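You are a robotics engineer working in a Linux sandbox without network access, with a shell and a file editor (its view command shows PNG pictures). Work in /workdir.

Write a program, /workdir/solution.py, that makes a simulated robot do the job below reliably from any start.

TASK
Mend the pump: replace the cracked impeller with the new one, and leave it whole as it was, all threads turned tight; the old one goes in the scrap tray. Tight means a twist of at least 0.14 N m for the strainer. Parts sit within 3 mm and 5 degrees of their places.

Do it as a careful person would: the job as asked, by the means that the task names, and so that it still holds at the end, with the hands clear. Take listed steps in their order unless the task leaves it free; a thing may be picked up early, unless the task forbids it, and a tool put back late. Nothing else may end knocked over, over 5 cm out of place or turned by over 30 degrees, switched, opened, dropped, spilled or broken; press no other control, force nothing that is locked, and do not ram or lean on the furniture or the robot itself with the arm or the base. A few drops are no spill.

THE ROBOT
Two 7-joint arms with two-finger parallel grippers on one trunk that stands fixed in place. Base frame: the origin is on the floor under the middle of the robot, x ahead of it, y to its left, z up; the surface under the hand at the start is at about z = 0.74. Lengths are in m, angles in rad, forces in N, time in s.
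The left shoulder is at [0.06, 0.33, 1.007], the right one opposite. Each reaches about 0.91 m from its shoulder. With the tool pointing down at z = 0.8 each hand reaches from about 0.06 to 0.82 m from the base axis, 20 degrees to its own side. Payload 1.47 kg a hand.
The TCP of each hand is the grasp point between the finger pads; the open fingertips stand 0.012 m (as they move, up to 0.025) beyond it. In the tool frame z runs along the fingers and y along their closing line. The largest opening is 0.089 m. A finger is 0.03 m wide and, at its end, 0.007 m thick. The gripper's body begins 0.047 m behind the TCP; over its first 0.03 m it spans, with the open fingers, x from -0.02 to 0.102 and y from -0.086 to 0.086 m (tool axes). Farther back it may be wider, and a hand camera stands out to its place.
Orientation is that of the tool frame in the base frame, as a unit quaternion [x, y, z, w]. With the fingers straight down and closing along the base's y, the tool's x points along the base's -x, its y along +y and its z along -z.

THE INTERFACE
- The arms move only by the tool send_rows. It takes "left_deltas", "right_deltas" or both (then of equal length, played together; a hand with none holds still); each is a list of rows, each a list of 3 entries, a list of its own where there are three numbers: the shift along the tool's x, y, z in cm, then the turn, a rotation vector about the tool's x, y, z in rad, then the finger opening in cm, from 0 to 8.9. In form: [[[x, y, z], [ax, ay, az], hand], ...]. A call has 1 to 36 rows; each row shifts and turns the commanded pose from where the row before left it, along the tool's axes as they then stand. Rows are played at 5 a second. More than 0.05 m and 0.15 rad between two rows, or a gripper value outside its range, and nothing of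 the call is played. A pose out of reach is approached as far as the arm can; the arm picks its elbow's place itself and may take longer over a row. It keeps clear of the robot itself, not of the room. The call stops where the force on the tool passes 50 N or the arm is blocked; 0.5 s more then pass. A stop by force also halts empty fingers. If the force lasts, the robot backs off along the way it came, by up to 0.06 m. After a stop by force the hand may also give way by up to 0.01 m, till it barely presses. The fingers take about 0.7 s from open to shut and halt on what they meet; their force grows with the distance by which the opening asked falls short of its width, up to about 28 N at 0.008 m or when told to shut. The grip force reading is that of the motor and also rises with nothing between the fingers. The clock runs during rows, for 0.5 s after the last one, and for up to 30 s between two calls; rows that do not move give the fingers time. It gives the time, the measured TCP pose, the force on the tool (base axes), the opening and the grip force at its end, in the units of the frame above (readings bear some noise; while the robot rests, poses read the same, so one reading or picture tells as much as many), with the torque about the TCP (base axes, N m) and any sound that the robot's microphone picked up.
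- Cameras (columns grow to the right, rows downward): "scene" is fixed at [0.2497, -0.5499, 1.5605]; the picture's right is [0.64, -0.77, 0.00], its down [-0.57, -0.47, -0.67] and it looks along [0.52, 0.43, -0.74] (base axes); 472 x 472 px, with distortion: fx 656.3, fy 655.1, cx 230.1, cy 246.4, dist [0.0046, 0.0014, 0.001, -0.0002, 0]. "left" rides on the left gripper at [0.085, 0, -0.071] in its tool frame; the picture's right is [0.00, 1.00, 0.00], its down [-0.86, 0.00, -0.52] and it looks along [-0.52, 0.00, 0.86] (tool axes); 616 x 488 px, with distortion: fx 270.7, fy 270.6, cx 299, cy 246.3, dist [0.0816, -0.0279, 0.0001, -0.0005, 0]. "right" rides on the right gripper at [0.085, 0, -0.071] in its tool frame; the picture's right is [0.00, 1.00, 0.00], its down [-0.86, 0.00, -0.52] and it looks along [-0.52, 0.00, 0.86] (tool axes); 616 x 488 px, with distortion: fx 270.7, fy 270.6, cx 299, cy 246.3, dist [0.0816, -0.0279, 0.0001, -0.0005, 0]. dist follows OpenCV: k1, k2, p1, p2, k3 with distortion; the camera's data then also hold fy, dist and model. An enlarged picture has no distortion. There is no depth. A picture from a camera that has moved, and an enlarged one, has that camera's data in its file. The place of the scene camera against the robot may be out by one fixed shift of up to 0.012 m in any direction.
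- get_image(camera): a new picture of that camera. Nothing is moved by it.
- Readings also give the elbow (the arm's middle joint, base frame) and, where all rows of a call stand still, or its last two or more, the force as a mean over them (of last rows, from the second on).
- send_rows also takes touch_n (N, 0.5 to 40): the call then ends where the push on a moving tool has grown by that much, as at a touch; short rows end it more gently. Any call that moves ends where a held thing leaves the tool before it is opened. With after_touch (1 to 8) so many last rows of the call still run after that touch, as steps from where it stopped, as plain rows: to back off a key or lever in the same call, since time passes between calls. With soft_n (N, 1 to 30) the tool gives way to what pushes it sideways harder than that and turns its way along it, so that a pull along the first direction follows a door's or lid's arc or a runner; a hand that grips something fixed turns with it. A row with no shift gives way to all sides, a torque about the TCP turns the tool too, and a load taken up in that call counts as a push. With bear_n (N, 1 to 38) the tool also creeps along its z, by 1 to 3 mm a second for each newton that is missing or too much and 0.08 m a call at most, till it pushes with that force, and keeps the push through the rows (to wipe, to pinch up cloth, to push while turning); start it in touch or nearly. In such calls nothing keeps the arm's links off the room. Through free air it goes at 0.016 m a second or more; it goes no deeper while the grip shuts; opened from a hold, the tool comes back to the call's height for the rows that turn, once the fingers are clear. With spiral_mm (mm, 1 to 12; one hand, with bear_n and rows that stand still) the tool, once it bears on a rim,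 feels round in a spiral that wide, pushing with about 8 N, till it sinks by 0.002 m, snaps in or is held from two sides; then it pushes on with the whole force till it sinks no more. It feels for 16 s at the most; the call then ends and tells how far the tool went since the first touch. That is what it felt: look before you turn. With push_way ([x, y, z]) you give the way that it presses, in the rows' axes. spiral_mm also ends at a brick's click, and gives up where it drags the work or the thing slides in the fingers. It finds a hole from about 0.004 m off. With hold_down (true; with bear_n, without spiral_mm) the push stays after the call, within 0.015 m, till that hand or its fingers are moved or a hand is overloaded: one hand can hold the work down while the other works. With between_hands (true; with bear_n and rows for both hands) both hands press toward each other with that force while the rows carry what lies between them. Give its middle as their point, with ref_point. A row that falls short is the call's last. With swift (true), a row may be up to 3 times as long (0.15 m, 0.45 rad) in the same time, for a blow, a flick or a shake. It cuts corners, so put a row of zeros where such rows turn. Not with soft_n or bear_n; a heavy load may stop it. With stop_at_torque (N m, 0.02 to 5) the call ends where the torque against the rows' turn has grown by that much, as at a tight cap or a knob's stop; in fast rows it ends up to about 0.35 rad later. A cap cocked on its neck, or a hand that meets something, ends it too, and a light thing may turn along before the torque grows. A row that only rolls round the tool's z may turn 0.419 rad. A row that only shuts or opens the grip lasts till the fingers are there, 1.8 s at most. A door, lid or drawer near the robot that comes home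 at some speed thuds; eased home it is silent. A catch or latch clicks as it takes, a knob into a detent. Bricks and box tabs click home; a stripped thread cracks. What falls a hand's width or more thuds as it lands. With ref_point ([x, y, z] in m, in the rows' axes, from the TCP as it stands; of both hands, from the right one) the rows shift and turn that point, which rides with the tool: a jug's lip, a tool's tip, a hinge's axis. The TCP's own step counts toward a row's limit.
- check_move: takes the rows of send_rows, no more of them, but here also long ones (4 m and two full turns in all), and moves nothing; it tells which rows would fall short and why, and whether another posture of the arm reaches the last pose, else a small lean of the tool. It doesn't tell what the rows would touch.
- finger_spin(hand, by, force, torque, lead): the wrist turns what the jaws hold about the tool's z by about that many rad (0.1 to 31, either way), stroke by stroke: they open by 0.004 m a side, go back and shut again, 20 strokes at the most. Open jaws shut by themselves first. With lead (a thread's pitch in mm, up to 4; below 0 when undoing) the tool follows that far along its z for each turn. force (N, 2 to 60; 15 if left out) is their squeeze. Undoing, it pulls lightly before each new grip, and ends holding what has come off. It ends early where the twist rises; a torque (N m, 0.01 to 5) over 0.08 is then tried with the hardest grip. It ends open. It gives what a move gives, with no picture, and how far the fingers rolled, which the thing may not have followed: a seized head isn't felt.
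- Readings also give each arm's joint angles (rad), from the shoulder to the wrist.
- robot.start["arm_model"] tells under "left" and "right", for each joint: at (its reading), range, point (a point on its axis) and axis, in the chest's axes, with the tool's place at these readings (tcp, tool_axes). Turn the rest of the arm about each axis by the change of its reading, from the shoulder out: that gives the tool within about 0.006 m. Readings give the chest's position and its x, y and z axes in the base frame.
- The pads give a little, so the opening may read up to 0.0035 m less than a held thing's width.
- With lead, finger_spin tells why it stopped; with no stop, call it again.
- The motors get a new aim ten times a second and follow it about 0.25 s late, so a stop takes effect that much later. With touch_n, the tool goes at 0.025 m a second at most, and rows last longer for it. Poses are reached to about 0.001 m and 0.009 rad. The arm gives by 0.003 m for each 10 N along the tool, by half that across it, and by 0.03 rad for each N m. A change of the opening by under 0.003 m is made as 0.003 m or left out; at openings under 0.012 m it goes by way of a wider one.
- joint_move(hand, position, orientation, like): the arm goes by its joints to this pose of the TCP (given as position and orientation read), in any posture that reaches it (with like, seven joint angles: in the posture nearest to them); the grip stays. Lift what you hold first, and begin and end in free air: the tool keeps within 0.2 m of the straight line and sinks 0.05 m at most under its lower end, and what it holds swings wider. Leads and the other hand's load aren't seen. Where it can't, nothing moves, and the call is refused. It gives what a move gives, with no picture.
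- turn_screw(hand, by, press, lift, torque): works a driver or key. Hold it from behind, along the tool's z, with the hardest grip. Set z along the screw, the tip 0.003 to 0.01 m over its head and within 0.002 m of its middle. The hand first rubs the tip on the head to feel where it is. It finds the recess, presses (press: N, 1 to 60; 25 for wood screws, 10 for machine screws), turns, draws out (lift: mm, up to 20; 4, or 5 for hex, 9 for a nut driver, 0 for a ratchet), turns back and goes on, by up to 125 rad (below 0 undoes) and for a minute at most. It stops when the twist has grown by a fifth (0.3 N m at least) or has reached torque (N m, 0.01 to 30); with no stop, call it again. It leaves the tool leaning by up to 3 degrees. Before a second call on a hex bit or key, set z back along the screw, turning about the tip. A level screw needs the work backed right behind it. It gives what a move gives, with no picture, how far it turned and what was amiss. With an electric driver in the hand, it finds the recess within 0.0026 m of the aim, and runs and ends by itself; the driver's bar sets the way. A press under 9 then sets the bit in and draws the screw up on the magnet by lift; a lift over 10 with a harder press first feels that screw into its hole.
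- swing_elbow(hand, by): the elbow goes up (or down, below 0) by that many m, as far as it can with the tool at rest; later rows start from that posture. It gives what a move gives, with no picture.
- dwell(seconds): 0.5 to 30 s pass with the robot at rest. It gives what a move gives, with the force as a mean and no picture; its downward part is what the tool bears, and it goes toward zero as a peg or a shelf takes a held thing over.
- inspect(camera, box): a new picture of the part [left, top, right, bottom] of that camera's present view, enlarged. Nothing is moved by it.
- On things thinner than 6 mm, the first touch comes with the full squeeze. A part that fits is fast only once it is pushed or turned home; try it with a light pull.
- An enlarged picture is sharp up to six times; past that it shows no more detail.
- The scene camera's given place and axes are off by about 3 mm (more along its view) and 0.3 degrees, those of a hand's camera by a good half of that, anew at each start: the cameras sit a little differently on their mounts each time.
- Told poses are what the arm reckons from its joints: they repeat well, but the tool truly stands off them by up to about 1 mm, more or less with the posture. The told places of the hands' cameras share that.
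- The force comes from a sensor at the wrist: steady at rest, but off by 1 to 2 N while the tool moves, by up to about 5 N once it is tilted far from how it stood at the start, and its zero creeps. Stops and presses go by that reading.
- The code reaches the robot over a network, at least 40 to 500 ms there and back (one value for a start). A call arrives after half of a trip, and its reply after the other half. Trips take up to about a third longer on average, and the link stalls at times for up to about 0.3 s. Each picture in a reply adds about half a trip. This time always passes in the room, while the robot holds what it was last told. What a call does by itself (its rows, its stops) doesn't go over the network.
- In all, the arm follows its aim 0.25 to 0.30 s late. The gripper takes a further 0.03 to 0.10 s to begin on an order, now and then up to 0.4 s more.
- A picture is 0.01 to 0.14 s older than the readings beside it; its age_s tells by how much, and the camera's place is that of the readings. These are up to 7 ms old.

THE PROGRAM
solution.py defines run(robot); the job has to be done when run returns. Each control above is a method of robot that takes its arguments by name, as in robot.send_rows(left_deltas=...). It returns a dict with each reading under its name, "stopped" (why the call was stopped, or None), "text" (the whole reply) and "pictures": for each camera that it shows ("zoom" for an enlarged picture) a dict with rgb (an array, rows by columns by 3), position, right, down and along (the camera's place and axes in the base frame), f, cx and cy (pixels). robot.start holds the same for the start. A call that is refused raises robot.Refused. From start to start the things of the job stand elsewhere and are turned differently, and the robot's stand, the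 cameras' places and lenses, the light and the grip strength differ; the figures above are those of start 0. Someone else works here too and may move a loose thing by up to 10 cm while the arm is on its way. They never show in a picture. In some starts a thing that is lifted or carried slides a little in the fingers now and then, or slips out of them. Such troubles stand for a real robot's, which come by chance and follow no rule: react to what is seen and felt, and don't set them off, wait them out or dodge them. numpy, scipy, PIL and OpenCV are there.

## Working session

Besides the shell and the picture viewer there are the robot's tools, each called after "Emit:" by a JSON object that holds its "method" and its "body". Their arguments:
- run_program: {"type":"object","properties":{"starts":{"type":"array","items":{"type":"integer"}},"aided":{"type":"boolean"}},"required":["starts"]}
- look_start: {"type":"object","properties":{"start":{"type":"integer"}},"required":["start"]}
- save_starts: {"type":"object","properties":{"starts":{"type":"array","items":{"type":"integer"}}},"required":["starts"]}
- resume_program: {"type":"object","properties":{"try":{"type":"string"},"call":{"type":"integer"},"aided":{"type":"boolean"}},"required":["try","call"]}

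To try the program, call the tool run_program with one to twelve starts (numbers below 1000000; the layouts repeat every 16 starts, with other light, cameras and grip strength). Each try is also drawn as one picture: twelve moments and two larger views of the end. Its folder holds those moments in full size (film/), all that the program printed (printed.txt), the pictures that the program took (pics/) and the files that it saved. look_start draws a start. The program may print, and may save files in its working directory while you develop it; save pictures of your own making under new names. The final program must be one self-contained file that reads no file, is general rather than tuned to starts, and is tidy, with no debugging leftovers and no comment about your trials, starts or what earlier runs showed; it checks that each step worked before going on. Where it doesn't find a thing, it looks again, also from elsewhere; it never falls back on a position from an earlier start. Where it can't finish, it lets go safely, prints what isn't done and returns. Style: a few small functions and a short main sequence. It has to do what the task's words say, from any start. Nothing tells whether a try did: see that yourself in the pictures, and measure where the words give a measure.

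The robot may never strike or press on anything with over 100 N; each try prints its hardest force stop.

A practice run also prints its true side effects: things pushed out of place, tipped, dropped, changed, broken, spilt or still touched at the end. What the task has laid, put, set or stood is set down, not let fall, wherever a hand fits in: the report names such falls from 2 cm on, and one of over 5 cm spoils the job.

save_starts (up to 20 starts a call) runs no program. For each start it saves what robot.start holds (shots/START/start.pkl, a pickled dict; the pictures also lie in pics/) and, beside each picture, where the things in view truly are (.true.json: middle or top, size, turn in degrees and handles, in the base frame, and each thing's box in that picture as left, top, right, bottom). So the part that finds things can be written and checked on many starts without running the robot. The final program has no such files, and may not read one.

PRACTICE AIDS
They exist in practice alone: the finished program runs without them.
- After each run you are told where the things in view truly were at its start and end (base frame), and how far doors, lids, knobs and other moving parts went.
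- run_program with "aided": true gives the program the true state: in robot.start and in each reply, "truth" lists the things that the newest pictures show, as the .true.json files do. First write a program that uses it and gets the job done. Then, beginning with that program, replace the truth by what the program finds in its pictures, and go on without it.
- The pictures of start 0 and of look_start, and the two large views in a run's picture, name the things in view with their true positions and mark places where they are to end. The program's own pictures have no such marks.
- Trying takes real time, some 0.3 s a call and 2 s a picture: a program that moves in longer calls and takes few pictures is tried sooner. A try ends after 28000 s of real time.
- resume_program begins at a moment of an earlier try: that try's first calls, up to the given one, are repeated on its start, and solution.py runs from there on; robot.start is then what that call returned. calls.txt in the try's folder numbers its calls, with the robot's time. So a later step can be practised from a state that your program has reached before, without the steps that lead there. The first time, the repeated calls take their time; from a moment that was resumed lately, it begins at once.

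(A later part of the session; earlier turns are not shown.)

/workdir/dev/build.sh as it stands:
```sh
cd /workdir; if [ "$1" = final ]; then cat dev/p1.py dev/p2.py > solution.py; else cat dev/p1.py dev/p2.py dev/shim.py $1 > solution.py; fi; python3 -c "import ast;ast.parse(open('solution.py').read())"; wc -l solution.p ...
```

```bash
cd /workdir && cat dev/p2.py
```

```text
class Camera:
    """One of the robot's cameras; hand is the hand that it rides on, offset the error of its told place."""

    def __init__(self, robot, name, hand=None):
        self.robot, self.name, self.hand = robot, name, hand
        self.offset, self.table_rgb = np.zeros(3), None
        self.last = self.view_of(robot.start["pictures"][name])
        self.table_rgb = self.last.table_rgb

    def view_of(self, picture):
        if self.hand is None:
            return View(picture, self.table_rgb)
        position, axes = self.hand.position, self.hand.axes
        fingers = [position + np.array(list(product(*box))) @ axes.T for box in gripper_boxes(self.hand.gap)]
        return View(picture, self.table_rgb, axes @ self.offset, fingers)

    def look(self):
        self.last = self.view_of(self.robot.get_image(camera=self.name)["pictures"][self.name])
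        return self.last

    def enlarge(self, point, half):
        """An enlarged view of what lies within half of a point in the last view."""
        size = np.array(self.last.clear.shape[::-1])
        depth = max((point - self.last.eye) @ self.last.axes[2], 0.05)
        span = size * np.clip(2 * half * self.last.picture["f"] / depth / size[1], 1 / 6, 0.8)
        corner = np.clip(self.last.project(point) - span / 2, 0, size - span)
        box = [int(value) for value in (*corner, *(corner + span))]
        return self.view_of(self.robot.inspect(camera=self.name, box=box)["pictures"]["zoom"])


# ---------------------------------------------------------------- moving

SHUT, OPEN = 0.0, 0.089
REACH = 0.642           # from shoulder to wrist
ARM = 0.82              # how far out from its shoulder a leaning hand can work
CLEAR = TABLE + 0.22    # a height of the TCP at which the hand is above the work
THREAD = 2.0            # the pitch of the strainer's thread, in mm


def pointing_down(yaw, pitch=0.0):
    """Tool axes; a pitch turns the fingers about their closing line and raises the camera."""
    return turned(yaw * UP) @ np.diag([-1.0, 1.0, -1.0]) @ turned([0, pitch, 0])


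def lean_of(axes):
    """The rotation, about a level axis, that takes the fingers from straight down to where they point."""
    return np.cross(axes[:, 2], UP) / np.sinc(np.arccos(np.clip(-axes[2, 2], -1, 1)) / np.pi)


def yaw_of(axes):
    x, y, _ = turned(-lean_of(axes)) @ axes[:, 1]
    return np.arctan2(-x, y)


def pitch_for(axis):
    """The pitch of the tool that stands a part upright whose axis is given in the tool frame."""
    return np.arctan2(axis[0], -axis[2])


class Hand:
    """One arm with its gripper and camera; load is the part that it holds, hold its pose in the tool frame."""

    def __init__(self, robot, side, whereabouts):
        self.robot, self.side, self.whereabouts = robot, side, whereabouts
        self.sign = 1 if side == "left" else -1
        self.shoulder = np.array([0.06, 0.33 * self.sign, 1.007])
        self.opening, self.load, self.hold = OPEN, None, None
        self.read(robot.start)
        self.camera = Camera(robot, side, self)

    def read(self, reply):
        self.position = np.array(reply[self.side + "_position"])
        self.axes = Rotation.from_quat(reply[self.side + "_orientation"]).as_matrix()
        self.gap = reply[self.side + "_opening"]
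        self.wrist = reply[self.side + "_joint angles"][6]
        return reply["stopped"] or ""

    def heading(self, position):
        """The direction from the shoulder to a place."""
        x, y, _ = position - self.shoulder
        return np.arctan2(y, x)

    def facing(self, position, roll, pitch=0.0):
        """Tool axes with the wrist rolled so far round from where the camera faces the shoulder."""
        return pointing_down(self.heading(position) + self.sign * roll, pitch)

    def roll(self, position, axes):
        """The reverse of facing. The wrist's end stops lie on both sides of roll 0."""
        return self.sign * (yaw_of(axes) - self.heading(position)) % (2 * np.pi)

    def leaning(self, position, axes):
        """The axes, leant away from the shoulder as little as brings the tool into reach of a place."""
        outward = turned(0.02 * unit(np.cross(position - self.shoulder, UP)))
        for _ in range(35):
            arm = position - 0.247 * axes[:, 2] - self.shoulder
            along = arm @ axes[:, 2]
            if np.hypot(np.linalg.norm(arm - along * axes[:, 2]) - 0.076, along) <= REACH:
                break
            axes = outward @ axes
        return axes

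    def send(self, rows, **options):
        """Play rows and tell why they were stopped. Raises a mishap when the load is gone."""
        rows = [[(100 * shift).tolist(), turn.tolist(), round(100 * self.opening, 2)] for shift, turn in rows]
        stopped = ""
        while rows and not stopped:
            stopped = self.read(self.robot.send_rows(**{self.side + "_deltas": rows[:36]}, **options))
            rows = rows[36:]
            if self.load and (self.gap < 0.5 * self.load.width or "left the tool" in stopped):
                part = self.load
                self.whereabouts[part] = self.position
                self.release()
                raise Mishap(f"the {part.name} slipped out of the fingers")
        return stopped

    def line(self, position, axes, step):
        """Places and tool axes along a straight line, with the wrist rolling the way that its stops allow."""
        roll = self.wrist + np.pi + wrapped(self.roll(self.position, self.axes) - self.wrist - np.pi)
        yaw = self.sign * (self.roll(position, axes) - roll) + self.heading(position) - self.heading(self.position)
        if abs(wrapped(yaw)) < 0.1 and apart(position, self.position) < 0.03:
            yaw = wrapped(yaw)
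        first, last = lean_of(self.axes), lean_of(axes)
        turn = abs(yaw) + np.linalg.norm(last - first)
        count = 2 + int(max(np.linalg.norm(position - self.position) / step, turn / 0.12))
        leans, yaws = np.linspace(first, last, count), yaw_of(self.axes) + np.linspace(0, yaw, count)
        return np.linspace(self.position, position, count), [turned(a) @ pointing_down(b) for a, b in zip(leans, yaws)]

    def rows(self, places, frames):
        """The rows that lead through these poses, leaning where the reach needs it."""
        rows, frame = [], self.axes
        for start, goal, axes in zip([self.position, *places[1:]], places[1:], frames[1:]):
            turn = turn_between(frame, self.leaning(goal, axes))
            count = 1 + int(max(np.linalg.norm(goal - start) / 0.03, np.linalg.norm(turn) / 0.14))
            for _ in range(count):
                rows.append((frame.T @ (goal - start) / count, turn / count))
                frame = frame @ turned(turn / count)
        return rows

    def follow(self, places, frames):
        """Go along a path through free air."""
        stopped = self.send(self.rows(places, frames))
        if stopped or np.linalg.norm(places[-1] - self.position) > 0.012:
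            raise Mishap(f"the {self.side} hand did not get to {places[-1].round(3)}: {stopped or 'out of reach'}")

    def feel(self, position, axes, step=0.003, touch_n=4, **options):
        """Go slowly to a pose, and tell whether something was touched on the way."""
        return bool(self.send(self.rows(*self.line(position, axes, step)), touch_n=touch_n, **options))

    def rise(self, height):
        if self.position[2] < height - 0.003:
            self.follow(*self.line(at_height(self.position, height), self.axes, 0.006 if self.load else 0.02))

    def wait(self, rows=1, **options):
        self.send([(np.zeros(3), np.zeros(3))] * rows, **options)

    def set_opening(self, opening):
        self.opening = min(opening, OPEN)
        self.wait()

    def release(self):
        self.load = None
        self.set_opening(self.gap + 0.022)

    def note_hold(self, pose, axes):
        """Note the pose of a part between the fingers, which stand with these axes and centre it."""
        centre, pitch = axes.T @ (pose.centre - self.position), pitch_for(axes.T @ pose.axis)
        self.hold = Pose(centre * (1, 0, 1), pointing_down(0, pitch).T @ UP, twist=pose.twist - yaw_of(self.axes))

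    def spin(self, angle, **options):
        """Turn the strainer stroke by stroke, and tell why that stopped."""
        lead = np.sign(angle) * THREAD
        stopped = self.read(self.robot.finger_spin(hand=self.side, by=angle, lead=lead, force=20, **options))
        self.opening = self.gap
        return stopped

    def straighten(self):
        """Bring the arm into its plain posture, elbow up, with the tool where it is."""
        like = [-self.sign * self.heading(self.position), -0.25, 0, 1.95, 0, 1.45, -2.3]
        turn = Rotation.from_matrix(self.facing(self.position, 0.8)).as_quat()
        with suppress(self.robot.Refused):
            self.read(self.robot.joint_move(hand=self.side, position=self.position.tolist(),
                                            orientation=turn.tolist(), like=like))


# ---------------------------------------------------------------- the bench

CELL = 0.005
CELLS = grid(np.array([0.6, 0.0, TABLE]), 0.65, CELL)
DECK = 0.1              # the height of the top of the pump's body
PUMP_SHAPE = ((0.088, 0.08), (0.062, DECK), (0.031, 0.11), (0.026, 0.128), (0.006, 0.148))    # (radius, height)
CLUTTER = 0.075         # the height that unknown things on the table are taken to have
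TRAY_FLOOR, TRAY_RIM = 0.004, 0.024


def cell(points):
    """The rows and columns of the cells under points."""
    index = np.clip(((points - CELLS[0, 0]) / CELL).round().astype(int), 0, len(CELLS) - 1)
    return index[..., 0], index[..., 1]


def widened(cells, by):
    """A map of cells with its high parts grown by a distance, or shrunk by a negative one."""
    return (cv2.dilate if by > 0 else cv2.erode)(np.float32(cells), disc(abs(by) / CELL))


def bare_table(view):
    """The cells in which a view shows the bare table top."""
    bare = view.sample(view.masks["table"], CELLS) > 0.5
    return widened(widened(widened(bare, -CELL), 2 * CELL), -CELL) > 0


@dataclass
class Tray:
    """The middle of the scrap tray's floor, its turn and the lengths of its sides."""
    centre: np.ndarray
    yaw: float = 0.0
    sides: tuple = (0.0, 0.0)

    def depth(self, points):
        """How far inside the tray's outline points lie."""
        return (np.divide(self.sides, 2) - np.abs((points - self.centre) @ turned(self.yaw * UP))[..., :2]).min(-1)


@dataclass
class Option:
    """A pose for a hand, with the opening that it needs there and its merit."""
    hand: Hand
    position: np.ndarray
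    axes: np.ndarray
    opening: float
    merit: float

    def resembles(self, other):
        return (other is not None and self.hand is other.hand and apart(self.position, other.position) < 0.02
                and np.linalg.norm(turn_between(self.axes, other.axes)) < 0.4)


class Bench:
    """The robot's hands and cameras, and what they have found out about the things on the table."""

    def __init__(self, robot):
        self.poses = {}         # part: its pose, while that is known
        self.whereabouts = {}   # part: where it was last seen or lost
        self.twists = {}        # seat: how the part on it was turned at first
        self.failed = []        # options that have ended in a mishap
        self.hands = [Hand(robot, side, self.whereabouts) for side in ("left", "right")]
        self.cameras = [hand.camera for hand in self.hands] + [Camera(robot, "scene")]
        self.bare = np.any([bare_table(camera.last) for camera in self.cameras], 0)
        self.pump = None        # where the pump's axis meets the table
        self.fitter = None      # the hand that works on the pump
        self.choice = None      # the option last chosen
        self.tray, self.tight = Tray(np.zeros(3)), False

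    def look(self, camera):
        self.bare |= bare_table(camera.look())
        return camera.last

    def survey(self):
        return [self.look(camera) for camera in self.cameras]

    def holder(self):
        return next((hand for hand in self.hands if hand.load), None)

    def nearest(self, place):
        return min(self.hands, key=lambda hand: apart(hand.shoulder, place))

    def on_pump(self, pose):
        return apart(pose.centre, self.pump) < 0.012 and pose.tilt < 0.3

    def seated(self, part):
        return Pose(at_height(self.pump, part.seat + part.height / 2), UP)

    def turn_needed(self, part, twist):
        """The least turn that lines a part up with how the one on its seat was found."""
        return wrapped(self.twists[part.seat] - twist, 2 * np.pi / part.repeats)

    def heights(self, but=None):
        """How high things may stand over the table in each cell, except for the part but."""
        if self.pump is None:
            return np.full(self.bare.shape, STRAINER.seat + STRAINER.height - TABLE)
        card = np.clip(CLUTTER + 3 * (CELLS[..., 0] - self.pump[0] - 0.1), CLUTTER, 0.27)
        in_tray = self.tray.depth(CELLS)
        heights = np.where(in_tray > -0.012, TRAY_RIM * (in_tray < 0.008), card * ~self.bare)
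        shapes = [(self.pump, radius, height) for radius, height in PUMP_SHAPE]
        for part, pose in self.poses.items():
            points = hull(part, pose)
            radius = apart(points, pose.centre).max()
            heights[(apart(CELLS, pose.centre) < radius + 0.015) & (in_tray < -0.012)] = 0
            if part is not but:
                shapes.append((pose.centre, radius, points[:, 2].max() - TABLE))
        return np.max([heights] + [height * (apart(CELLS, at) < radius) for at, radius, height in shapes], 0)

    def choose(self, options, but=None):
        """The option that is best for its merit, the room round the hand and not having failed before."""
        heights, shapes = self.heights(but), {size: hand_shape(size) for size in {o.opening for o in options}}
        maps = np.array([widened(heights, steps * CELL) for steps in range(-3, 7)])

        def worth(option):
            points = option.position + shapes[option.opening] @ option.axes.T
            cleared = (maps[(..., *cell(points))] <= np.maximum(points[:, 2] - TABLE, 0)).all(1).sum()
            room = np.interp(cleared, (0, 4, 6, 10), (-0.1, -0.02, 0, 0.008))
            return option.merit + room - 0.04 * sum(map(option.resembles, self.failed))

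        self.choice = max(options, key=worth)
        return self.choice

    def cross(self, hand, position, axes):
        """Take a hand to a place, or as far above it as clears the things there. A load is carried low."""
        margin, floor, slope, step = (0.018, 0.012, 1.5, 0.015) if hand.load else (0.03, 0.06, 0.5, 0.025)
        shape = hand_shape(max(hand.gap, hand.opening))
        if hand.load:
            shape = np.vstack([shape, hull(hand.load, hand.hold)])
        tops = TABLE + np.maximum(widened(self.heights(), margin), floor) + margin
        places, frames = hand.line(position, axes, step)
< truncated lines 317-412 >
..., 3 * np.pi / 2):
                place = at_height(pose.centre, STRAINER.seat + STRAINER.height / 2)
                bench.visit(hand, over(STRAINER, Pose(place, UP)), hand.facing(place, roll))
                pose = measure(bench, hand, STRAINER, Pose(place, UP))
                looks.append(pose.centre)
            middle = np.mean(looks[1:], 0)
            bench.pump, bench.fitter = at_height(middle, TABLE), hand
            bench.poses = {part: bench.seated(part) for part in (STRAINER, COVER, OLD)}
            hand.camera.offset = hand.axes.T @ (bench.poses[STRAINER].centre - at_height(looks[2], middle[2]))
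            return
    raise Failure("the pump was not found")


def surfaces_for(bench, part, but):
    """The cells in which a part may lie, for the table, the pump's body and its own seat; none at the place but."""
    from_pump = apart(CELLS, bench.pump)
    reached = np.any([apart(CELLS, hand.shoulder) < ARM for hand in bench.hands], 0)
    near = apart(CELLS, bench.whereabouts.get(part, bench.pump)) < part.strays
    allowed = reached & (near | (widened(bench.bare, -0.01) > 0)) & (apart(CELLS, but) > 0.025)
    table = widened(widened(bench.bare | (from_pump < 0.15) | (bench.tray.depth(CELLS) > 0), 0.06), -0.05) > 0
    return {TABLE: allowed & table & (from_pump > 0.04),
            TABLE + DECK: allowed & (from_pump > 0.025) & (from_pump < 0.075),
            part.seat: allowed & (from_pump < 0.025)}


def find(bench, part):
    """Where a part is. When that is not known it is searched for, and a find is checked from right above."""
    if part in bench.poses:
        return bench.poses[part]
    pose = None
    for _ in viewpoints(bench):
        if pose := spot(bench, part, surfaces_for(bench, part, but=pose.centre if pose else (0, 0))):
            bench.poses[part] = pose
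            plan = best_grasp(bench, part, bench.fitter)
            with suppress(Mishap):
                plan.hand.opening = plan.opening
                bench.travel(plan.hand, over(part, pose), plan.axes)
                return measure(bench, plan.hand, part, pose)
            bench.poses.pop(part, None)
            bench.failed.append(plan)
    raise Failure(f"the {part.name} was not found")


def is_seated(bench, part, play=0.0025):
    """Whether a part has been seen upright and within play of its place on the pump."""
    pose = find(bench, part)
    return pose.tilt == 0 and np.linalg.norm(pose.centre - bench.seated(part).centre) < play


def tray_in(bench, view):
    """The scrap tray, if the view shows all or most of it."""
    red = (view.sample(view.masks["red"], CELLS + 0.014 * UP) > 0.5) & (apart(CELLS, bench.pump) > 0.06)
    labels, count = ndimage.label(widened(widened(red, -CELL), CELL))
    for label in range(1, count + 1):
        points = CELLS[labels == label]
        centre, sides, angle = cv2.minAreaRect(np.float32(points[:, :2]))
        if 0.075 < min(sides) < 0.125 and 0.095 < max(sides) < 0.14 and len(points) * CELL ** 2 > 0.005:
            return Tray(at_height(centre, TABLE + TRAY_FLOOR), np.radians(angle), sides)
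    return None


def find_tray(bench):
    """Look, from one place after another, till the tray is seen."""
    for views in viewpoints(bench):
        for view in views:
            if tray := tray_in(bench, view):
                bench.tray = tray
                return
    raise Failure("the scrap tray was not found")


def has_slid(hand):
    """Look at the load; where it has plainly slid or swung in the fingers, note how they hold it now."""
    part, held = hand.load, Pose(hand.position + hand.axes @ hand.hold.centre, hand.axes @ hand.hold.axis)
    hand.camera.look()
    view = hand.camera.enlarge(held.centre - 0.01 * UP, part.radius + 0.025)
    swings = [turned(angle * hand.axes[:, 1]) @ held.axis for angle in np.linspace(-1.5, 1.5, 13)]
    slid = [Pose(held.centre - drop * UP, axis) for drop in (0.005, 0.015, 0.025) for axis in swings]
    pose = fit(view, part, slid, 0.015)
    if pose.score < max(SURE, fit(view, part, [held], 0.002).score + 0.08):
        return False
    print(f"the {part.name} has slid in the fingers")
    hand.note_hold(replace(pose, twist=hand.hold.twist + yaw_of(hand.axes)), hand.axes)
    return True


# ---------------------------------------------------------------- handling

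PITCHES = (-0.44, 1.0)  # how far the tool may be pitched either way close to the table
ROLLS = np.arange(0.5, 5.8, 0.2)
EASY_REACH = (0.31, 0.63)
TIGHT = 0.22            # N m, with a margin over the 0.14 that is asked for


def grasp(hand, part, pose, axes):
    """The option of taking a part with these tool axes. A hold from which it can be stood upright has merit."""
    floor, pitch = ground(part, pose), pitch_for(axes.T @ pose.axis)
    width, tips = part.width, part.tips
    if abs(pitch) >= 0.2:
        width, tips = 2 * part.radius, max(0.003, pose.centre[2] - floor - 0.02)
    drop = np.abs(axes[2]) @ (0.015, width / 2 + 0.02, fingertip(width))
    position = at_height(pose.centre - 0.015 * axes[:, 2], floor + tips + drop)
    merit = -0.03 * (abs(pitch) + max(PITCHES[0] - pitch, 0)) - 0.3 * abs(axes[2, 1])
    return Option(hand, position, axes, min(width + 0.024, OPEN), merit)


def best_grasp(bench, part, wanted):
    """The best way to take a part; the wanted hand is preferred."""
    options, pose = [], bench.poses[part]
    able = [hand for hand in bench.hands if apart(hand.shoulder, pose.centre) < ARM] or [bench.nearest(pose.centre)]
    for hand in [bench.fitter] if bench.on_pump(pose) else able:
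        along = hand.roll(pose.centre, pointing_down(np.arctan2(pose.axis[1], pose.axis[0])))
        rolls = ROLLS if abs(pose.axis[2]) > 0.95 else [(along + half) % (2 * np.pi) for half in (0, np.pi)]
        for roll, pitch in product(np.clip(rolls, 0.25, 2 * np.pi - 0.25), (PITCHES[0], 0, -PITCHES[0])):
            plain = hand.facing(pose.centre, roll, pitch)
            option = grasp(hand, part, pose, hand.leaning(pose.centre + 0.04 * UP, plain))
            lean = np.linalg.norm(turn_between(plain, option.axes))
            option.merit += 0.012 * (hand is wanted) - 0.1 * lean - 0.001 * abs(roll - 0.9)
            options.append(option)
    return bench.choose(options, but=part)


def approach(bench, part, wanted):
    """Bring an open hand right over a part, until a close look agrees with the plan; returns the grasp."""
    pose = find(bench, part)
    for _ in range(4):
        plan = best_grasp(bench, part, wanted)
        plan.hand.opening = plan.opening
        bench.visit(plan.hand, over(part, pose), plan.axes)
        expected, pose = pose, measure(bench, plan.hand, part, pose)
        if np.linalg.norm(pose.centre - expected.centre) < 0.004 and pose.axis @ expected.axis > 0.99:
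            break
    if is_seated(bench, part, 0.005):
        pose.centre = bench.seated(part).centre
    return grasp(plan.hand, part, pose, plan.axes)


def pick(bench, part, wanted):
    """Take a part, unscrewing it if need be, and lift it off."""
    plan = approach(bench, part, wanted)
    hand, pose = plan.hand, bench.poses.pop(part)
    if hand.feel(plan.position, plan.axes) and hand.position[2] > plan.position[2] + 0.005:
        raise Mishap(f"the fingers met something on their way down to the {part.name}")
    hand.note_hold(pose, plan.axes)
    if bench.on_pump(pose):
        bench.twists.setdefault(part.seat, pose.twist)
    stuck = part is STRAINER and bench.on_pump(pose) and not any("come off" in hand.spin(-25) for _ in range(4))
    hand.set_opening(SHUT)
    if stuck or not 0.6 * part.width < hand.gap < 2 * part.radius + 0.005:
        hand.release()
        raise Mishap(f"the {part.name} could not be taken")
    hand.load = part
    hand.rise(hand.position[2] + 0.04)
    has_slid(hand)


def placing(hand, foot, axes):
    """Where the TCP is when, with these tool axes, the load rests at a place."""
    return foot - ground(hand.load, Pose(0 * UP, axes @ hand.hold.axis)) * UP - axes @ hand.hold.centre


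def best_placing(bench, hand, foot, pitch):
    """The best way to put the load down at a place, with the tool pitched that much."""
    options, liked = [], 2.0 if pitch > 0.5 else np.clip(hand.roll(hand.position, hand.axes), 0.7, 5.6)
    for roll in ROLLS:
        plain = hand.facing(foot, roll, pitch)
        axes = hand.leaning(foot + 0.06 * UP, plain)
        merit = -0.1 * np.linalg.norm(turn_between(plain, axes)) - 0.004 * abs(roll - liked)
        options.append(Option(hand, placing(hand, foot, axes), axes, min(hand.gap + 0.022, OPEN), merit))
    return bench.choose(options)


def let_go(bench, hand, part, pose):
    """Release a part, which should then have this pose, and look how it has come to rest."""
    hand.release()
    hand.rise(over(part, pose)[2])
    measure(bench, hand, part, pose)


def put_down(bench, hand, foot, plan):
    """Lower the load till it is felt to rest, and let go."""
    hand.feel(plan.position - 0.02 * UP, plan.axes, 0.002, 3)
    let_go(bench, hand, hand.load, Pose(foot + hand.load.height / 2 * UP, UP))


def set_aside(bench, hand, taker=None):
    """Stand the load, as nearly upright as can be, on a free patch that the next hand to take it reaches."""
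    pitch = np.clip(pitch_for(hand.hold.axis), *PITCHES)
    room = np.minimum(ndimage.distance_transform_edt(bench.heights() == 0) * CELL, 0.08 + 0.06 * abs(pitch))
    distances = [apart(CELLS, one.shoulder) for one in (hand, taker or bench.fitter)]
    strain = sum(np.abs(distance - np.clip(distance, *EASY_REACH)) for distance in distances)
    worth = room - strain - 0.1 * (apart(CELLS, hand.position) + np.abs(CELLS[..., 0] - bench.pump[0] + 0.12))
    foot = CELLS.reshape(-1, 3)[worth.argmax()]
    plan = best_placing(bench, hand, foot, pitch)
    bench.travel(hand, plan.position, plan.axes)
    put_down(bench, hand, foot, plan)


def scrap(bench, hand):
    """Put the load in the scrap tray, or where the hand that reaches the tray can take it over."""
    foot = bench.tray.centre
    plan = best_placing(bench, hand, foot, 0)
    if hand is not bench.nearest(foot) and np.linalg.norm(lean_of(plan.axes)) > 0.15:
        return set_aside(bench, hand, bench.nearest(foot))
    bench.travel(hand, plan.position, plan.axes)
    if bare_table(hand.camera.look())[bench.tray.depth(CELLS) > 0.005].mean() > 0.04:
        print("the scrap tray is not where it was thought to be")
        return find_tray(bench)
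    put_down(bench, hand, foot, plan)


def mount(bench, hand):
    """Lower the load onto the pump, turned as the part there was, or put it down for a better hold."""
    part, pitch = hand.load, pitch_for(hand.hold.axis)
    if hand is not bench.fitter or abs(pitch) > 0.06:
        return set_aside(bench, hand)
    yaw = yaw_of(hand.facing(bench.pump, 1.1))
    if part.marks:
        yaw += bench.turn_needed(part, hand.hold.twist + yaw)
    axes = pointing_down(yaw, pitch)
    position = placing(hand, at_height(bench.pump, part.seat + part.loose), axes)
    bench.travel(hand, position, axes)
    if has_slid(hand):
        return
    hand.feel(at_height(position, hand.position[2]), axes)
    hand.feel(position - (part.loose + 0.003) * UP, axes, 0.001, 8, soft_n=1)
    if hand.position[2] > position[2] + part.loose + 0.003:
        hand.wait(10, bear_n=5, spiral_mm=4)
    if hand.position[2] > position[2] + 0.012:
        return set_aside(bench, hand)
    let_go(bench, hand, part, bench.seated(part))


def screw_on(bench, hand):
    """Mount the strainer and, once it sits on its thread, turn it till it is tight."""
    bench.tight = False
    mount(bench, hand)
    if hand.load or not is_seated(bench, STRAINER, 2 * STRAINER.loose):
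        return
    pose = bench.poses[STRAINER]
    plan = grasp(hand, STRAINER, pose, hand.facing(bench.pump, np.pi))
    bench.visit(hand, plan.position, plan.axes)
    bench.tight = any("torque asked for" in hand.spin(25, torque=TIGHT) for _ in range(3))
    let_go(bench, hand, STRAINER, bench.seated(STRAINER))


def bring(bench, part, put, done, wanted):
    """Take a part, if possible with the wanted hand, and put it somewhere until done() says that it is there."""
    for _ in range(14):
        try:
            if not bench.holder():
                if done():
                    return
                pick(bench, part, wanted)
            put(bench, bench.holder())
        except Mishap as mishap:
            print(f"{mishap}; trying again")
            bench.failed.append(bench.choice)
            bench.poses.pop(part, None)
    if bench.holder() or not done():
        raise Failure(f"the {part.name} could not be put in its place")


# ---------------------------------------------------------------- the job

def get_ready(bench):
    for hand in bench.hands:
        hand.straighten()
    find_pump(bench)
    find_tray(bench)


def take_off(bench, part):
    def done():
        return apart(find(bench, part).centre, bench.pump) > 0.12

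    bring(bench, part, set_aside, done, bench.fitter)


def throw_out(bench, part):
    def done():
        return bench.tray.depth(find(bench, part).centre) > 0.015

    bring(bench, part, scrap, done, bench.nearest(bench.tray.centre))


def put_on(bench, part):
    def done():
        return is_seated(bench, part) and abs(bench.turn_needed(part, bench.poses[part].twist)) < 0.07

    bring(bench, part, mount, done, bench.fitter)


def close_up(bench, part):
    def done():
        if not bench.on_pump(find(bench, part)):
            approach(bench, COVER, bench.fitter)    # a fresh look, as the strainer may have fallen on it
            put_on(bench, COVER)
        return bench.tight and is_seated(bench, part)

    bring(bench, part, screw_on, done, bench.fitter)


def withdraw(bench, errors):
    """Put down whatever is still held, and lift the hands clear."""
    for hand in bench.hands:
        with suppress(*errors):
            if hand.load:
                set_aside(bench, hand, hand)
        with suppress(*errors):
            if hand.load:
                hand.feel(at_height(hand.position, TABLE), hand.axes)
                hand.release()
        with suppress(*errors):
            hand.rise(CLEAR + 0.04)


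def run(robot):
    bench, errors = Bench(robot), (Failure, Mishap, robot.Refused)
    steps = [("find the pump and the tray", get_ready),
             ("take off the strainer", take_off, STRAINER),
             ("take off the cover", take_off, COVER),
             ("scrap the cracked impeller", throw_out, OLD),
             ("fit the new impeller", put_on, NEW),
             ("put the cover back", put_on, COVER),
             ("screw the strainer on", close_up, STRAINER)]
    try:
        while steps:
            _, action, *parts = steps[0]
            action(bench, *parts)
            steps.pop(0)
        print("The pump is mended.")
    except errors as error:
        print(f"Stopped, as {error}. Not done: {', '.join(step[0] for step in steps)}.")
    withdraw(bench, errors)
```

```bash
cd /workdir && sed -n 310,415p dev/p2.py
```

```text
        """Take a hand to a place, or as far above it as clears the things there. A load is carried low."""
        margin, floor, slope, step = (0.018, 0.012, 1.5, 0.015) if hand.load else (0.03, 0.06, 0.5, 0.025)
        shape = hand_shape(max(hand.gap, hand.opening))
        if hand.load:
            shape = np.vstack([shape, hull(hand.load, hand.hold)])
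        tops = TABLE + np.maximum(widened(self.heights(), margin), floor) + margin
        places, frames = hand.line(position, axes, step)
        offsets = shape @ np.transpose(frames, (0, 2, 1))
        needs = (tops[cell(places[:, None] + offsets)] - offsets[..., 2]).max(1)
        needs[[0, -1]] = np.maximum(needs, places[:, 2])[[0, -1]]
        places[:, 2] = (needs - slope * apart(places[:, None], places)).max(1)
        hand.rise(places[0, 2])
        hand.follow(places, frames)

    def travel(self, hand, position, axes):
        """Cross to a place once the other hand is out of the way."""
        for other in self.hands:
            home = np.array([0.30, 0.36 * other.sign, 1.12])
            if other is not hand and apart(other.position, home) > 0.02:
                self.cross(other, home, other.facing(home, 0.5))
        self.cross(hand, position, axes)

    def visit(self, hand, position, axes):
        """Travel to a place and come right down to it."""
        if apart(hand.position, position) > 0.015 or np.linalg.norm(turn_between(hand.axes, axes)) > 0.2:
            self.travel(hand, position, axes)
        if hand.feel(position, axes, 0.005, 6):
            raise Mishap(f"the {hand.side} hand met something on its way down")


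# ---------------------------------------------------------------- finding

SURE = 0.5              # the least score of a fit that is believed


def viewpoints(bench):
    """Look from where the hands are, then from one place after another; yields after each look."""
    for hand in bench.hands:
        hand.rise(CLEAR)
    yield bench.survey()
    middle = np.array([0.55, 0.0, TABLE]) if bench.pump is None else bench.pump
    stops = ((-0.18, 0.0, 0.9), (-0.04, 0.14, 3.9), (-0.1, 0.3, 0.5), (-0.25, 0.1, 3.1))
    for hand, (x, y, roll) in product(sorted(bench.hands, key=lambda hand: apart(hand.shoulder, middle)), stops):
        place = middle + (x, y * hand.sign, 0.32)
        with suppress(Mishap):
            bench.travel(hand, place, hand.facing(place, roll))
        yield bench.survey()


def slide_to(view, part, pose, level):
    """The pose moved along the line of sight till the part rests at that level."""
    sight = pose.centre - view.eye
    return replace(pose, centre=pose.centre + sight * (level - ground(part, pose)) / sight[2])


def spot(bench, part, surfaces):
    """The best fit of a part among the patches of its colour; surfaces gives the cells for each level."""
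    found = [(rank, place, level, camera) for camera, level in product(bench.cameras, surfaces)
             for rank, place in patches(camera.last, part, level) if surfaces[level][cell(place)]]
    best = None
    for _, place, level, camera in sorted(found, key=lambda patch: -patch[0])[:7]:
        view = camera.enlarge(place, 3.2 * part.radius)
        pose = slide_to(view, part, fit(view, part, resting(part, place, level), 1.4 * part.radius), level)
        if pose.score > (best.score if best else SURE) and surfaces[level][cell(pose.centre)]:
            best = pose
            if best.score > SURE + 0.15:
                break
    return best


def over(part, pose):
    """Where the TCP stands for a close look at a part."""
    return pose.centre + (np.hypot(part.radius, part.height / 2) + 0.032) * UP


def measure(bench, hand, part, expected):
    """Take a close look at a part that is expected in a pose, and note its true pose."""
    bench.poses.pop(part, None)
    bench.look(hand.camera)
    view = hand.camera.enlarge(expected.centre, part.radius + 0.025)
    guesses = [Pose(expected.centre + lift * UP, expected.axis) for lift in (-0.004, 0, 0.004, 0.008)]
    pose = fit(view, part, guesses + resting(part, expected.centre, ground(part, expected)), 0.025)
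    if pose.score < SURE:
        raise Mishap(f"the {part.name} is not where it was thought to be")
    if pose.tilt < 0.15:
        pose.axis = UP
    level = TABLE + TRAY_FLOOR * (bench.tray.depth(pose.centre) > 0)
    if ground(part, pose) < level + 0.006:
        pose = slide_to(view, part, pose, level)
    pose.twist = twist(view, pose, part) if part.marks and pose.tilt == 0 else 0.0
    bench.poses[part], bench.whereabouts[part] = pose, pose.centre
    return pose


def find_pump(bench):
    """Find the pump by its strainer. Two looks from opposite sides also tell the camera's error."""
    for _ in viewpoints(bench):
        pose = spot(bench, STRAINER, {STRAINER.seat: apart(CELLS, (0.55, 0)) < 0.4})
        if pose is None or pose.tilt > 0.3:
            continue
        hand, looks = bench.nearest(pose.centre), []
        with suppress(Mishap):
            for roll in (np.pi / 2, np.pi / 2, 3 * np.pi / 2):
                place = at_height(pose.centre, STRAINER.seat + STRAINER.height / 2)
                bench.visit(hand, over(STRAINER, Pose(place, UP)), hand.facing(place, roll))
                pose = measure(bench, hand, STRAINER, Pose(place, UP))
```

```bash
cd /workdir && cat runs/023_start144/printed.txt | head -40; ls runs/023_start144; grep -n "met something" -B3 runs/023_start144/log.txt | cut -c1-220 | head -60
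```

```text
the strainer slipped out of the fingers; trying again
the new impeller slipped out of the fingers; trying again
the fingers met something on their way down to the new impeller; trying again
the right hand met something on its way down; trying again
the fingers met something on their way down to the new impeller; trying again
the fingers met something on their way down to the new impeller; trying again
the new impeller is not where it was thought to be; trying again
the fingers met something on their way down to the new impeller; trying again
the fingers met something on their way down to the new impeller; trying again
the new impeller slipped out of the fingers; trying again
the strainer slipped out of the fingers; trying again
The pump is mended.
calls.txt
film
film.png
fit01.jpg
fit01.pkl
fit02.jpg
fit02.pkl
fit03.jpg
fit03.pkl
fit04.jpg
fit04.pkl
fit05.jpg
fit05.pkl
fit06.jpg
fit06.pkl
fit07.jpg
fit07.pkl
fit08.jpg
fit08.pkl
fit09.jpg
fit09.pkl
fit10.jpg
fit10.pkl
fit100.jpg
fit100.pkl
fit101.jpg
fit101.pkl
fit102.jpg
fit102.pkl
fit103.jpg
fit103.pkl
fit104.jpg
fit104.pkl
fit105.jpg
fit105.pkl
fit106.jpg
fit106.pkl
fit107.jpg
fit107.pkl
fit108.jpg
fit108.pkl
fit109.jpg
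fit109.pkl
fit11.jpg
fit11.pkl
fit110.jpg
fit110.pkl
fit111.jpg
fit111.pkl
fit112.jpg
fit112.pkl
fit113.jpg
fit113.pkl
fit114.jpg
fit114.pkl
fit115.jpg
fit115.pkl
fit116.jpg
fit116.pkl
fit117.jpg
fit117.pkl
fit118.jpg
fit118.pkl
fit119.jpg
fit119.pkl
fit12.jpg
fit12.pkl
fit120.jpg
fit120.pkl
fit121.jpg
fit121.pkl
fit122.jpg
fit122.pkl
fit123.jpg
fit123.pkl
fit124.jpg
fit124.pkl
fit125.jpg
fit125.pkl
fit126.jpg
fit126.pkl
fit127.jpg
fit127.pkl
fit128.jpg
fit128.pkl
fit129.jpg
fit129.pkl
fit13.jpg
fit13.pkl
fit130.jpg
fit130.pkl
fit131.jpg
fit131.pkl
fit132.jpg
fit132.pkl
fit133.jpg
fit133.pkl
fit134.jpg
fit134.pkl
fit135.jpg
fit135.pkl
fit136.jpg
fit136.pkl
fit137.jpg
fit137.pkl
fit138.jpg
fit138.pkl
fit139.jpg
fit139.pkl
fit14.jpg
fit14.pkl
fit140.jpg
fit140.pkl
fit141.jpg
fit141.pkl
fit142.jpg
fit142.pkl
fit143.jpg
fit143.pkl
fit144.jpg
fit144.pkl
fit145.jpg
fit145.pkl
fit146.jpg
fit146.pkl
fit147.jpg
fit147.pkl
fit148.jpg
fit148.pkl
fit149.jpg
fit149.pkl
fit15.jpg
fit15.pkl
fit150.jpg
fit150.pkl
fit151.jpg
fit151.pkl
fit152.jpg
fit152.pkl
fit153.jpg
fit153.pkl
fit154.jpg
fit154.pkl
fit155.jpg
fit155.pkl
fit16.jpg
fit16.pkl
fit17.jpg
fit17.pkl
fit18.jpg
fit18.pkl
fit19.jpg
fit19.pkl
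fit20.jpg
fit20.pkl
fit21.jpg
fit21.pkl
fit22.jpg
fit22.pkl
fit23.jpg
fit23.pkl
fit24.jpg
fit24.pkl
fit25.jpg
fit25.pkl
fit26.jpg
fit26.pkl
fit27.jpg
fit27.pkl
fit28.jpg
fit28.pkl
fit29.jpg
fit29.pkl
fit30.jpg
fit30.pkl
fit31.jpg
fit31.pkl
fit32.jpg
fit32.pkl
fit33.jpg
fit33.pkl
fit34.jpg
fit34.pkl
fit35.jpg
fit35.pkl
fit36.jpg
fit36.pkl
fit37.jpg
fit37.pkl
fit38.jpg
fit38.pkl
fit39.jpg
fit39.pkl
fit40.jpg
fit40.pkl
fit41.jpg
fit41.pkl
fit42.jpg
fit42.pkl
fit43.jpg
fit43.pkl
fit44.jpg
fit44.pkl
fit45.jpg
fit45.pkl
fit46.jpg
fit46.pkl
fit47.jpg
fit47.pkl
fit48.jpg
fit48.pkl
fit49.jpg
fit49.pkl
fit50.jpg
fit50.pkl
fit51.jpg
fit51.pkl
fit52.jpg
fit52.pkl
fit53.jpg
fit53.pkl
fit54.jpg
fit54.pkl
fit55.jpg
fit55.pkl
fit56.jpg
fit56.pkl
fit57.jpg
fit57.pkl
fit58.jpg
fit58.pkl
fit59.jpg
fit59.pkl
fit60.jpg
fit60.pkl
fit61.jpg
fit61.pkl
fit62.jpg
fit62.pkl
fit63.jpg
fit63.pkl
fit64.jpg
fit64.pkl
fit65.jpg
fit65.pkl
fit66.jpg
fit66.pkl
fit67.jpg
fit67.pkl
fit68.jpg
fit68.pkl
fit69.jpg
fit69.pkl
fit70.jpg
fit70.pkl
fit71.jpg
fit71.pkl
fit72.jpg
fit72.pkl
fit73.jpg
fit73.pkl
fit74.jpg
fit74.pkl
fit75.jpg
fit75.pkl
fit76.jpg
fit76.pkl
fit77.jpg
fit77.pkl
fit78.jpg
fit78.pkl
fit79.jpg
fit79.pkl
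fit80.jpg
fit80.pkl
fit81.jpg
fit81.pkl
fit82.jpg
fit82.pkl
fit83.jpg
fit83.pkl
fit84.jpg
fit84.pkl
fit85.jpg
fit85.pkl
fit86.jpg
fit86.pkl
fit87.jpg
fit87.pkl
fit88.jpg
fit88.pkl
fit89.jpg
fit89.pkl
fit90.jpg
fit90.pkl
fit91.jpg
fit91.pkl
fit92.jpg
fit92.pkl
fit93.jpg
fit93.pkl
fit94.jpg
fit94.pkl
fit95.jpg
fit95.pkl
fit96.jpg
fit96.pkl
fit97.jpg
fit97.pkl
fit98.jpg
fit98.pkl
fit99.jpg
fit99.pkl
log.txt
pics
printed.txt
solution.py
119-    truth #108 new impeller [0.716, -0.341, 0.755] yaw=-45.0 tilt=104 z=[0.729, 0.782]
120-    fit27 #110 new impeller [ 0.717  -0.3382  0.7553] axis=[ 0.37  0.9  -0.24] score=0.67 err=[0.9513 2.7869 0.2542] tilt=104
121-#111 t=353 put_on>pick>feel r p=[ 0.7175 -0.3382  0.809 ] yaw=-114 tilt=25.1 F=[ 0.5 -0.2 -0.1] op=0.06 gf=0.0 q=[ 0.   1.1  0.2  0.9 -0.6  1.5 -0.9] STOP stopped in row 3 (right hand): the force on the tool changed 
122:PRINT the fingers met something on their way down to the new impeller; trying again
--
147-#148 t=458 put_on>pick>approach>visit>cross>rise r p=[ 0.7174 -0.3401  0.9675] yaw=-113 tilt=25.4 F=[-0.4 -0.1 -1. ] op=0.06 gf=0.0 q=[-0.7  0.7  0.8  1.4 -0.   1.1 -1.2]  
148-#149 t=462 put_on>pick>approach>visit>cross r p=[ 0.7456 -0.3627  0.9845] yaw=176 tilt=2.4 F=[ 0.1 -0.5 -0.1] op=0.06 gf=0.0 q=[-0.2  0.9  0.3  0.7 -0.2  1.5  0.1]  
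149-#150 t=468 put_on>pick>approach>visit>feel r p=[ 0.7467 -0.363   0.8588] yaw=176 tilt=1.3 F=[-0.2  0.  -0.4] op=0.06 gf=0.0 q=[-0.2  0.9  0.3  1.1 -0.2  1.2  0.1] STOP stopped in row 29 (right hand): the force on the
150:PRINT the right hand met something on its way down; trying again
--
169-#180 t=550 put_on>pick>approach>visit>feel r p=[ 0.7164 -0.338   0.8086] yaw=68 tilt=25.4 F=[ 0.1 -0.1 -0.1] op=0.06 gf=0.1 q=[ 0.   1.1  0.2  0.9 -0.6  1.5  2.3]  
170-    fit55 #182 new impeller [ 0.7167 -0.3379  0.7554] axis=[ 0.37  0.9  -0.23] score=0.73 err=[0.7345 3.0974 0.4452] tilt=104
171-#183 t=556 put_on>pick>feel r p=[ 0.7169 -0.3363  0.8012] yaw=67 tilt=25.2 F=[ 0.2 -0.1 -0.7] op=0.06 gf=0.1 q=[ 0.   1.1  0.2  0.9 -0.6  1.5  2.3] STOP stopped in row 5 (right hand): the force on the tool changed by
172:PRINT the fingers met something on their way down to the new impeller; trying again
--
191-#213 t=636 put_on>pick>approach>visit>feel r p=[ 0.718  -0.3389  0.8065] yaw=68 tilt=0.1 F=[-0.2 -0.3 -0.2] op=0.06 gf=0.1 q=[-0.3  0.9  0.4  1.3 -0.3  1.   2.1]  
192-    fit67 #215 new impeller [ 0.7167 -0.3386  0.7555] axis=[ 0.37  0.9  -0.24] score=0.73 err=[0.7368 2.3723 0.4756] tilt=104
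193-#216 t=643 put_on>pick>feel r p=[ 0.7171 -0.3384  0.7851] yaw=68 tilt=0.1 F=[-1.7 -0.2  1.1] op=0.06 gf=0.0 q=[-0.3  0.9  0.4  1.3 -0.3  1.   2.1] STOP stopped in row 10 (right hand): the force on the tool changed by
194:PRINT the fingers met something on their way down to the new impeller; trying again
--
223-#260 t=760 put_on>pick>approach>visit>feel r p=[ 0.7167 -0.3365  0.8086] yaw=68 tilt=25.1 F=[ 0.7 -0.2 -0.2] op=0.06 gf=0.0 q=[ 0.   1.1  0.3  0.9 -0.6  1.5  2.3]  
224-    fit83 #262 new impeller [ 0.7166 -0.338   0.7556] axis=[ 0.38  0.9  -0.23] score=0.73 err=[0.6457 2.9991 0.5693] tilt=104
225-#263 t=766 put_on>pick>feel r p=[ 0.7177 -0.3355  0.794 ] yaw=68 tilt=25.0 F=[ 0.4 -0.3 -0.1] op=0.06 gf=0.1 q=[ 0.   1.1  0.3  0.9 -0.6  1.5  2.3] STOP stopped in row 7 (right hand): the force on the tool changed by
226:PRINT the fingers met something on their way down to the new impeller; trying again
--
247-#295 t=850 put_on>pick>approach>visit>feel r p=[ 0.7158 -0.339   0.8097] yaw=68 tilt=0.2 F=[0.7 0.3 0.8] op=0.06 gf=0.1 q=[-0.2  0.8  0.3  1.3 -0.3  1.   2.1]  
248-    fit96 #297 new impeller [ 0.7167 -0.3388  0.7557] axis=[ 0.38  0.9  -0.23] score=0.73 err=[0.6833 2.1516 0.6703] tilt=104
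249-#298 t=857 put_on>pick>feel r p=[ 0.7169 -0.3392  0.778 ] yaw=68 tilt=0.1 F=[-0.9 -0.1  1.4] op=0.06 gf=0.0 q=[-0.2  0.9  0.3  1.3 -0.3  1.   2.1] STOP stopped in row 14 (right hand): the force on the tool changed by
250:PRINT the fingers met something on their way down to the new impeller; trying again
```

View /workdir/runs/023_start144/film.png

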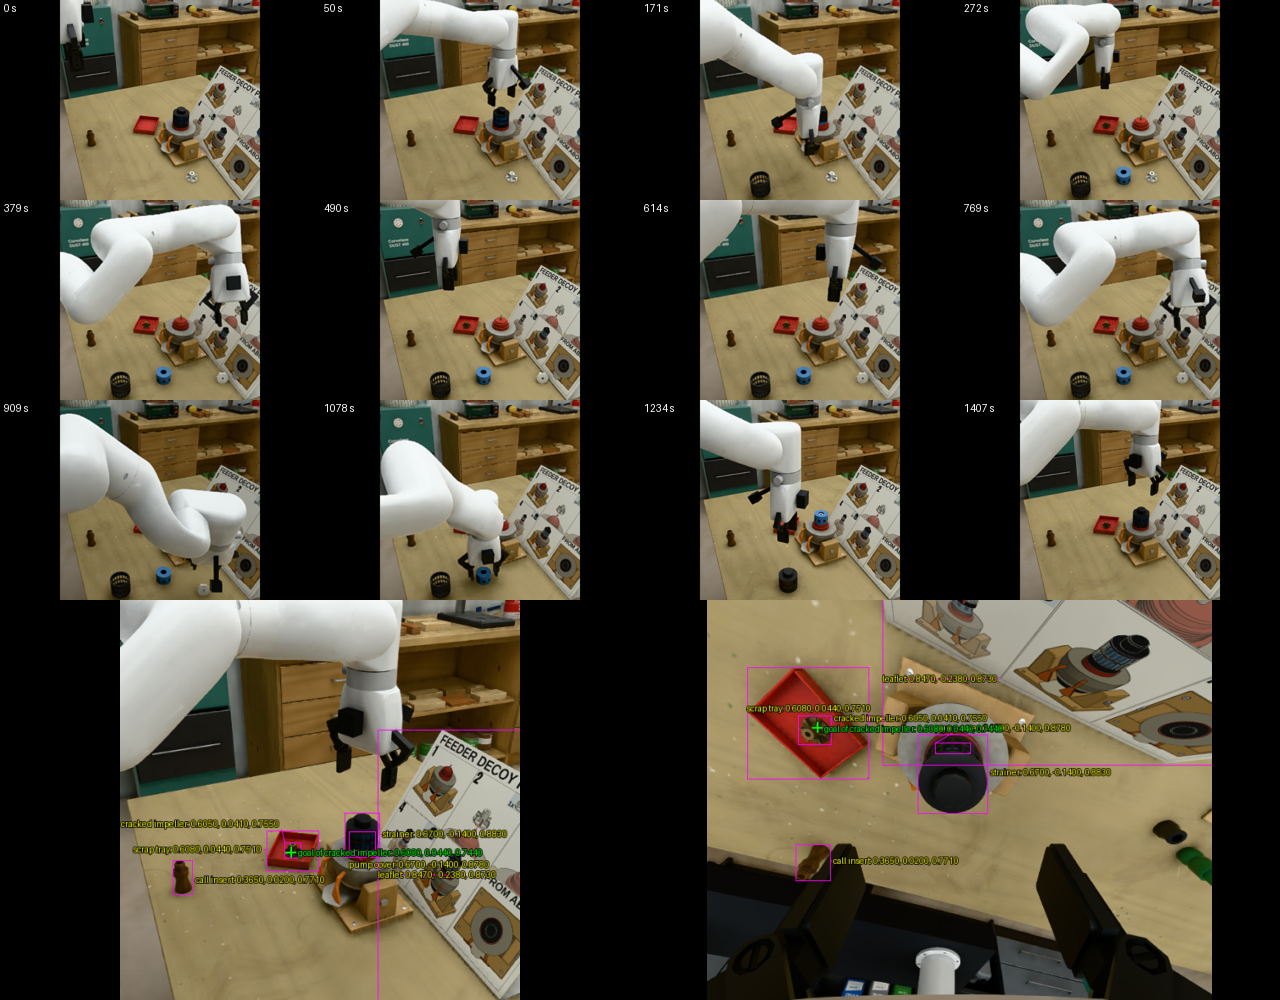

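```bash
cd /workdir && sh dev/build.sh final && grep -n -i "truth\|shim\|open(\|pickle\|debug\|imwrite\|random" solution.py; python3 -m pyflakes solution.py 2>&1 | head; awk 'length>120' solution.py | wc -l
```

```text
1076 solution.py
python3.13: No module named pyflakes
0
```

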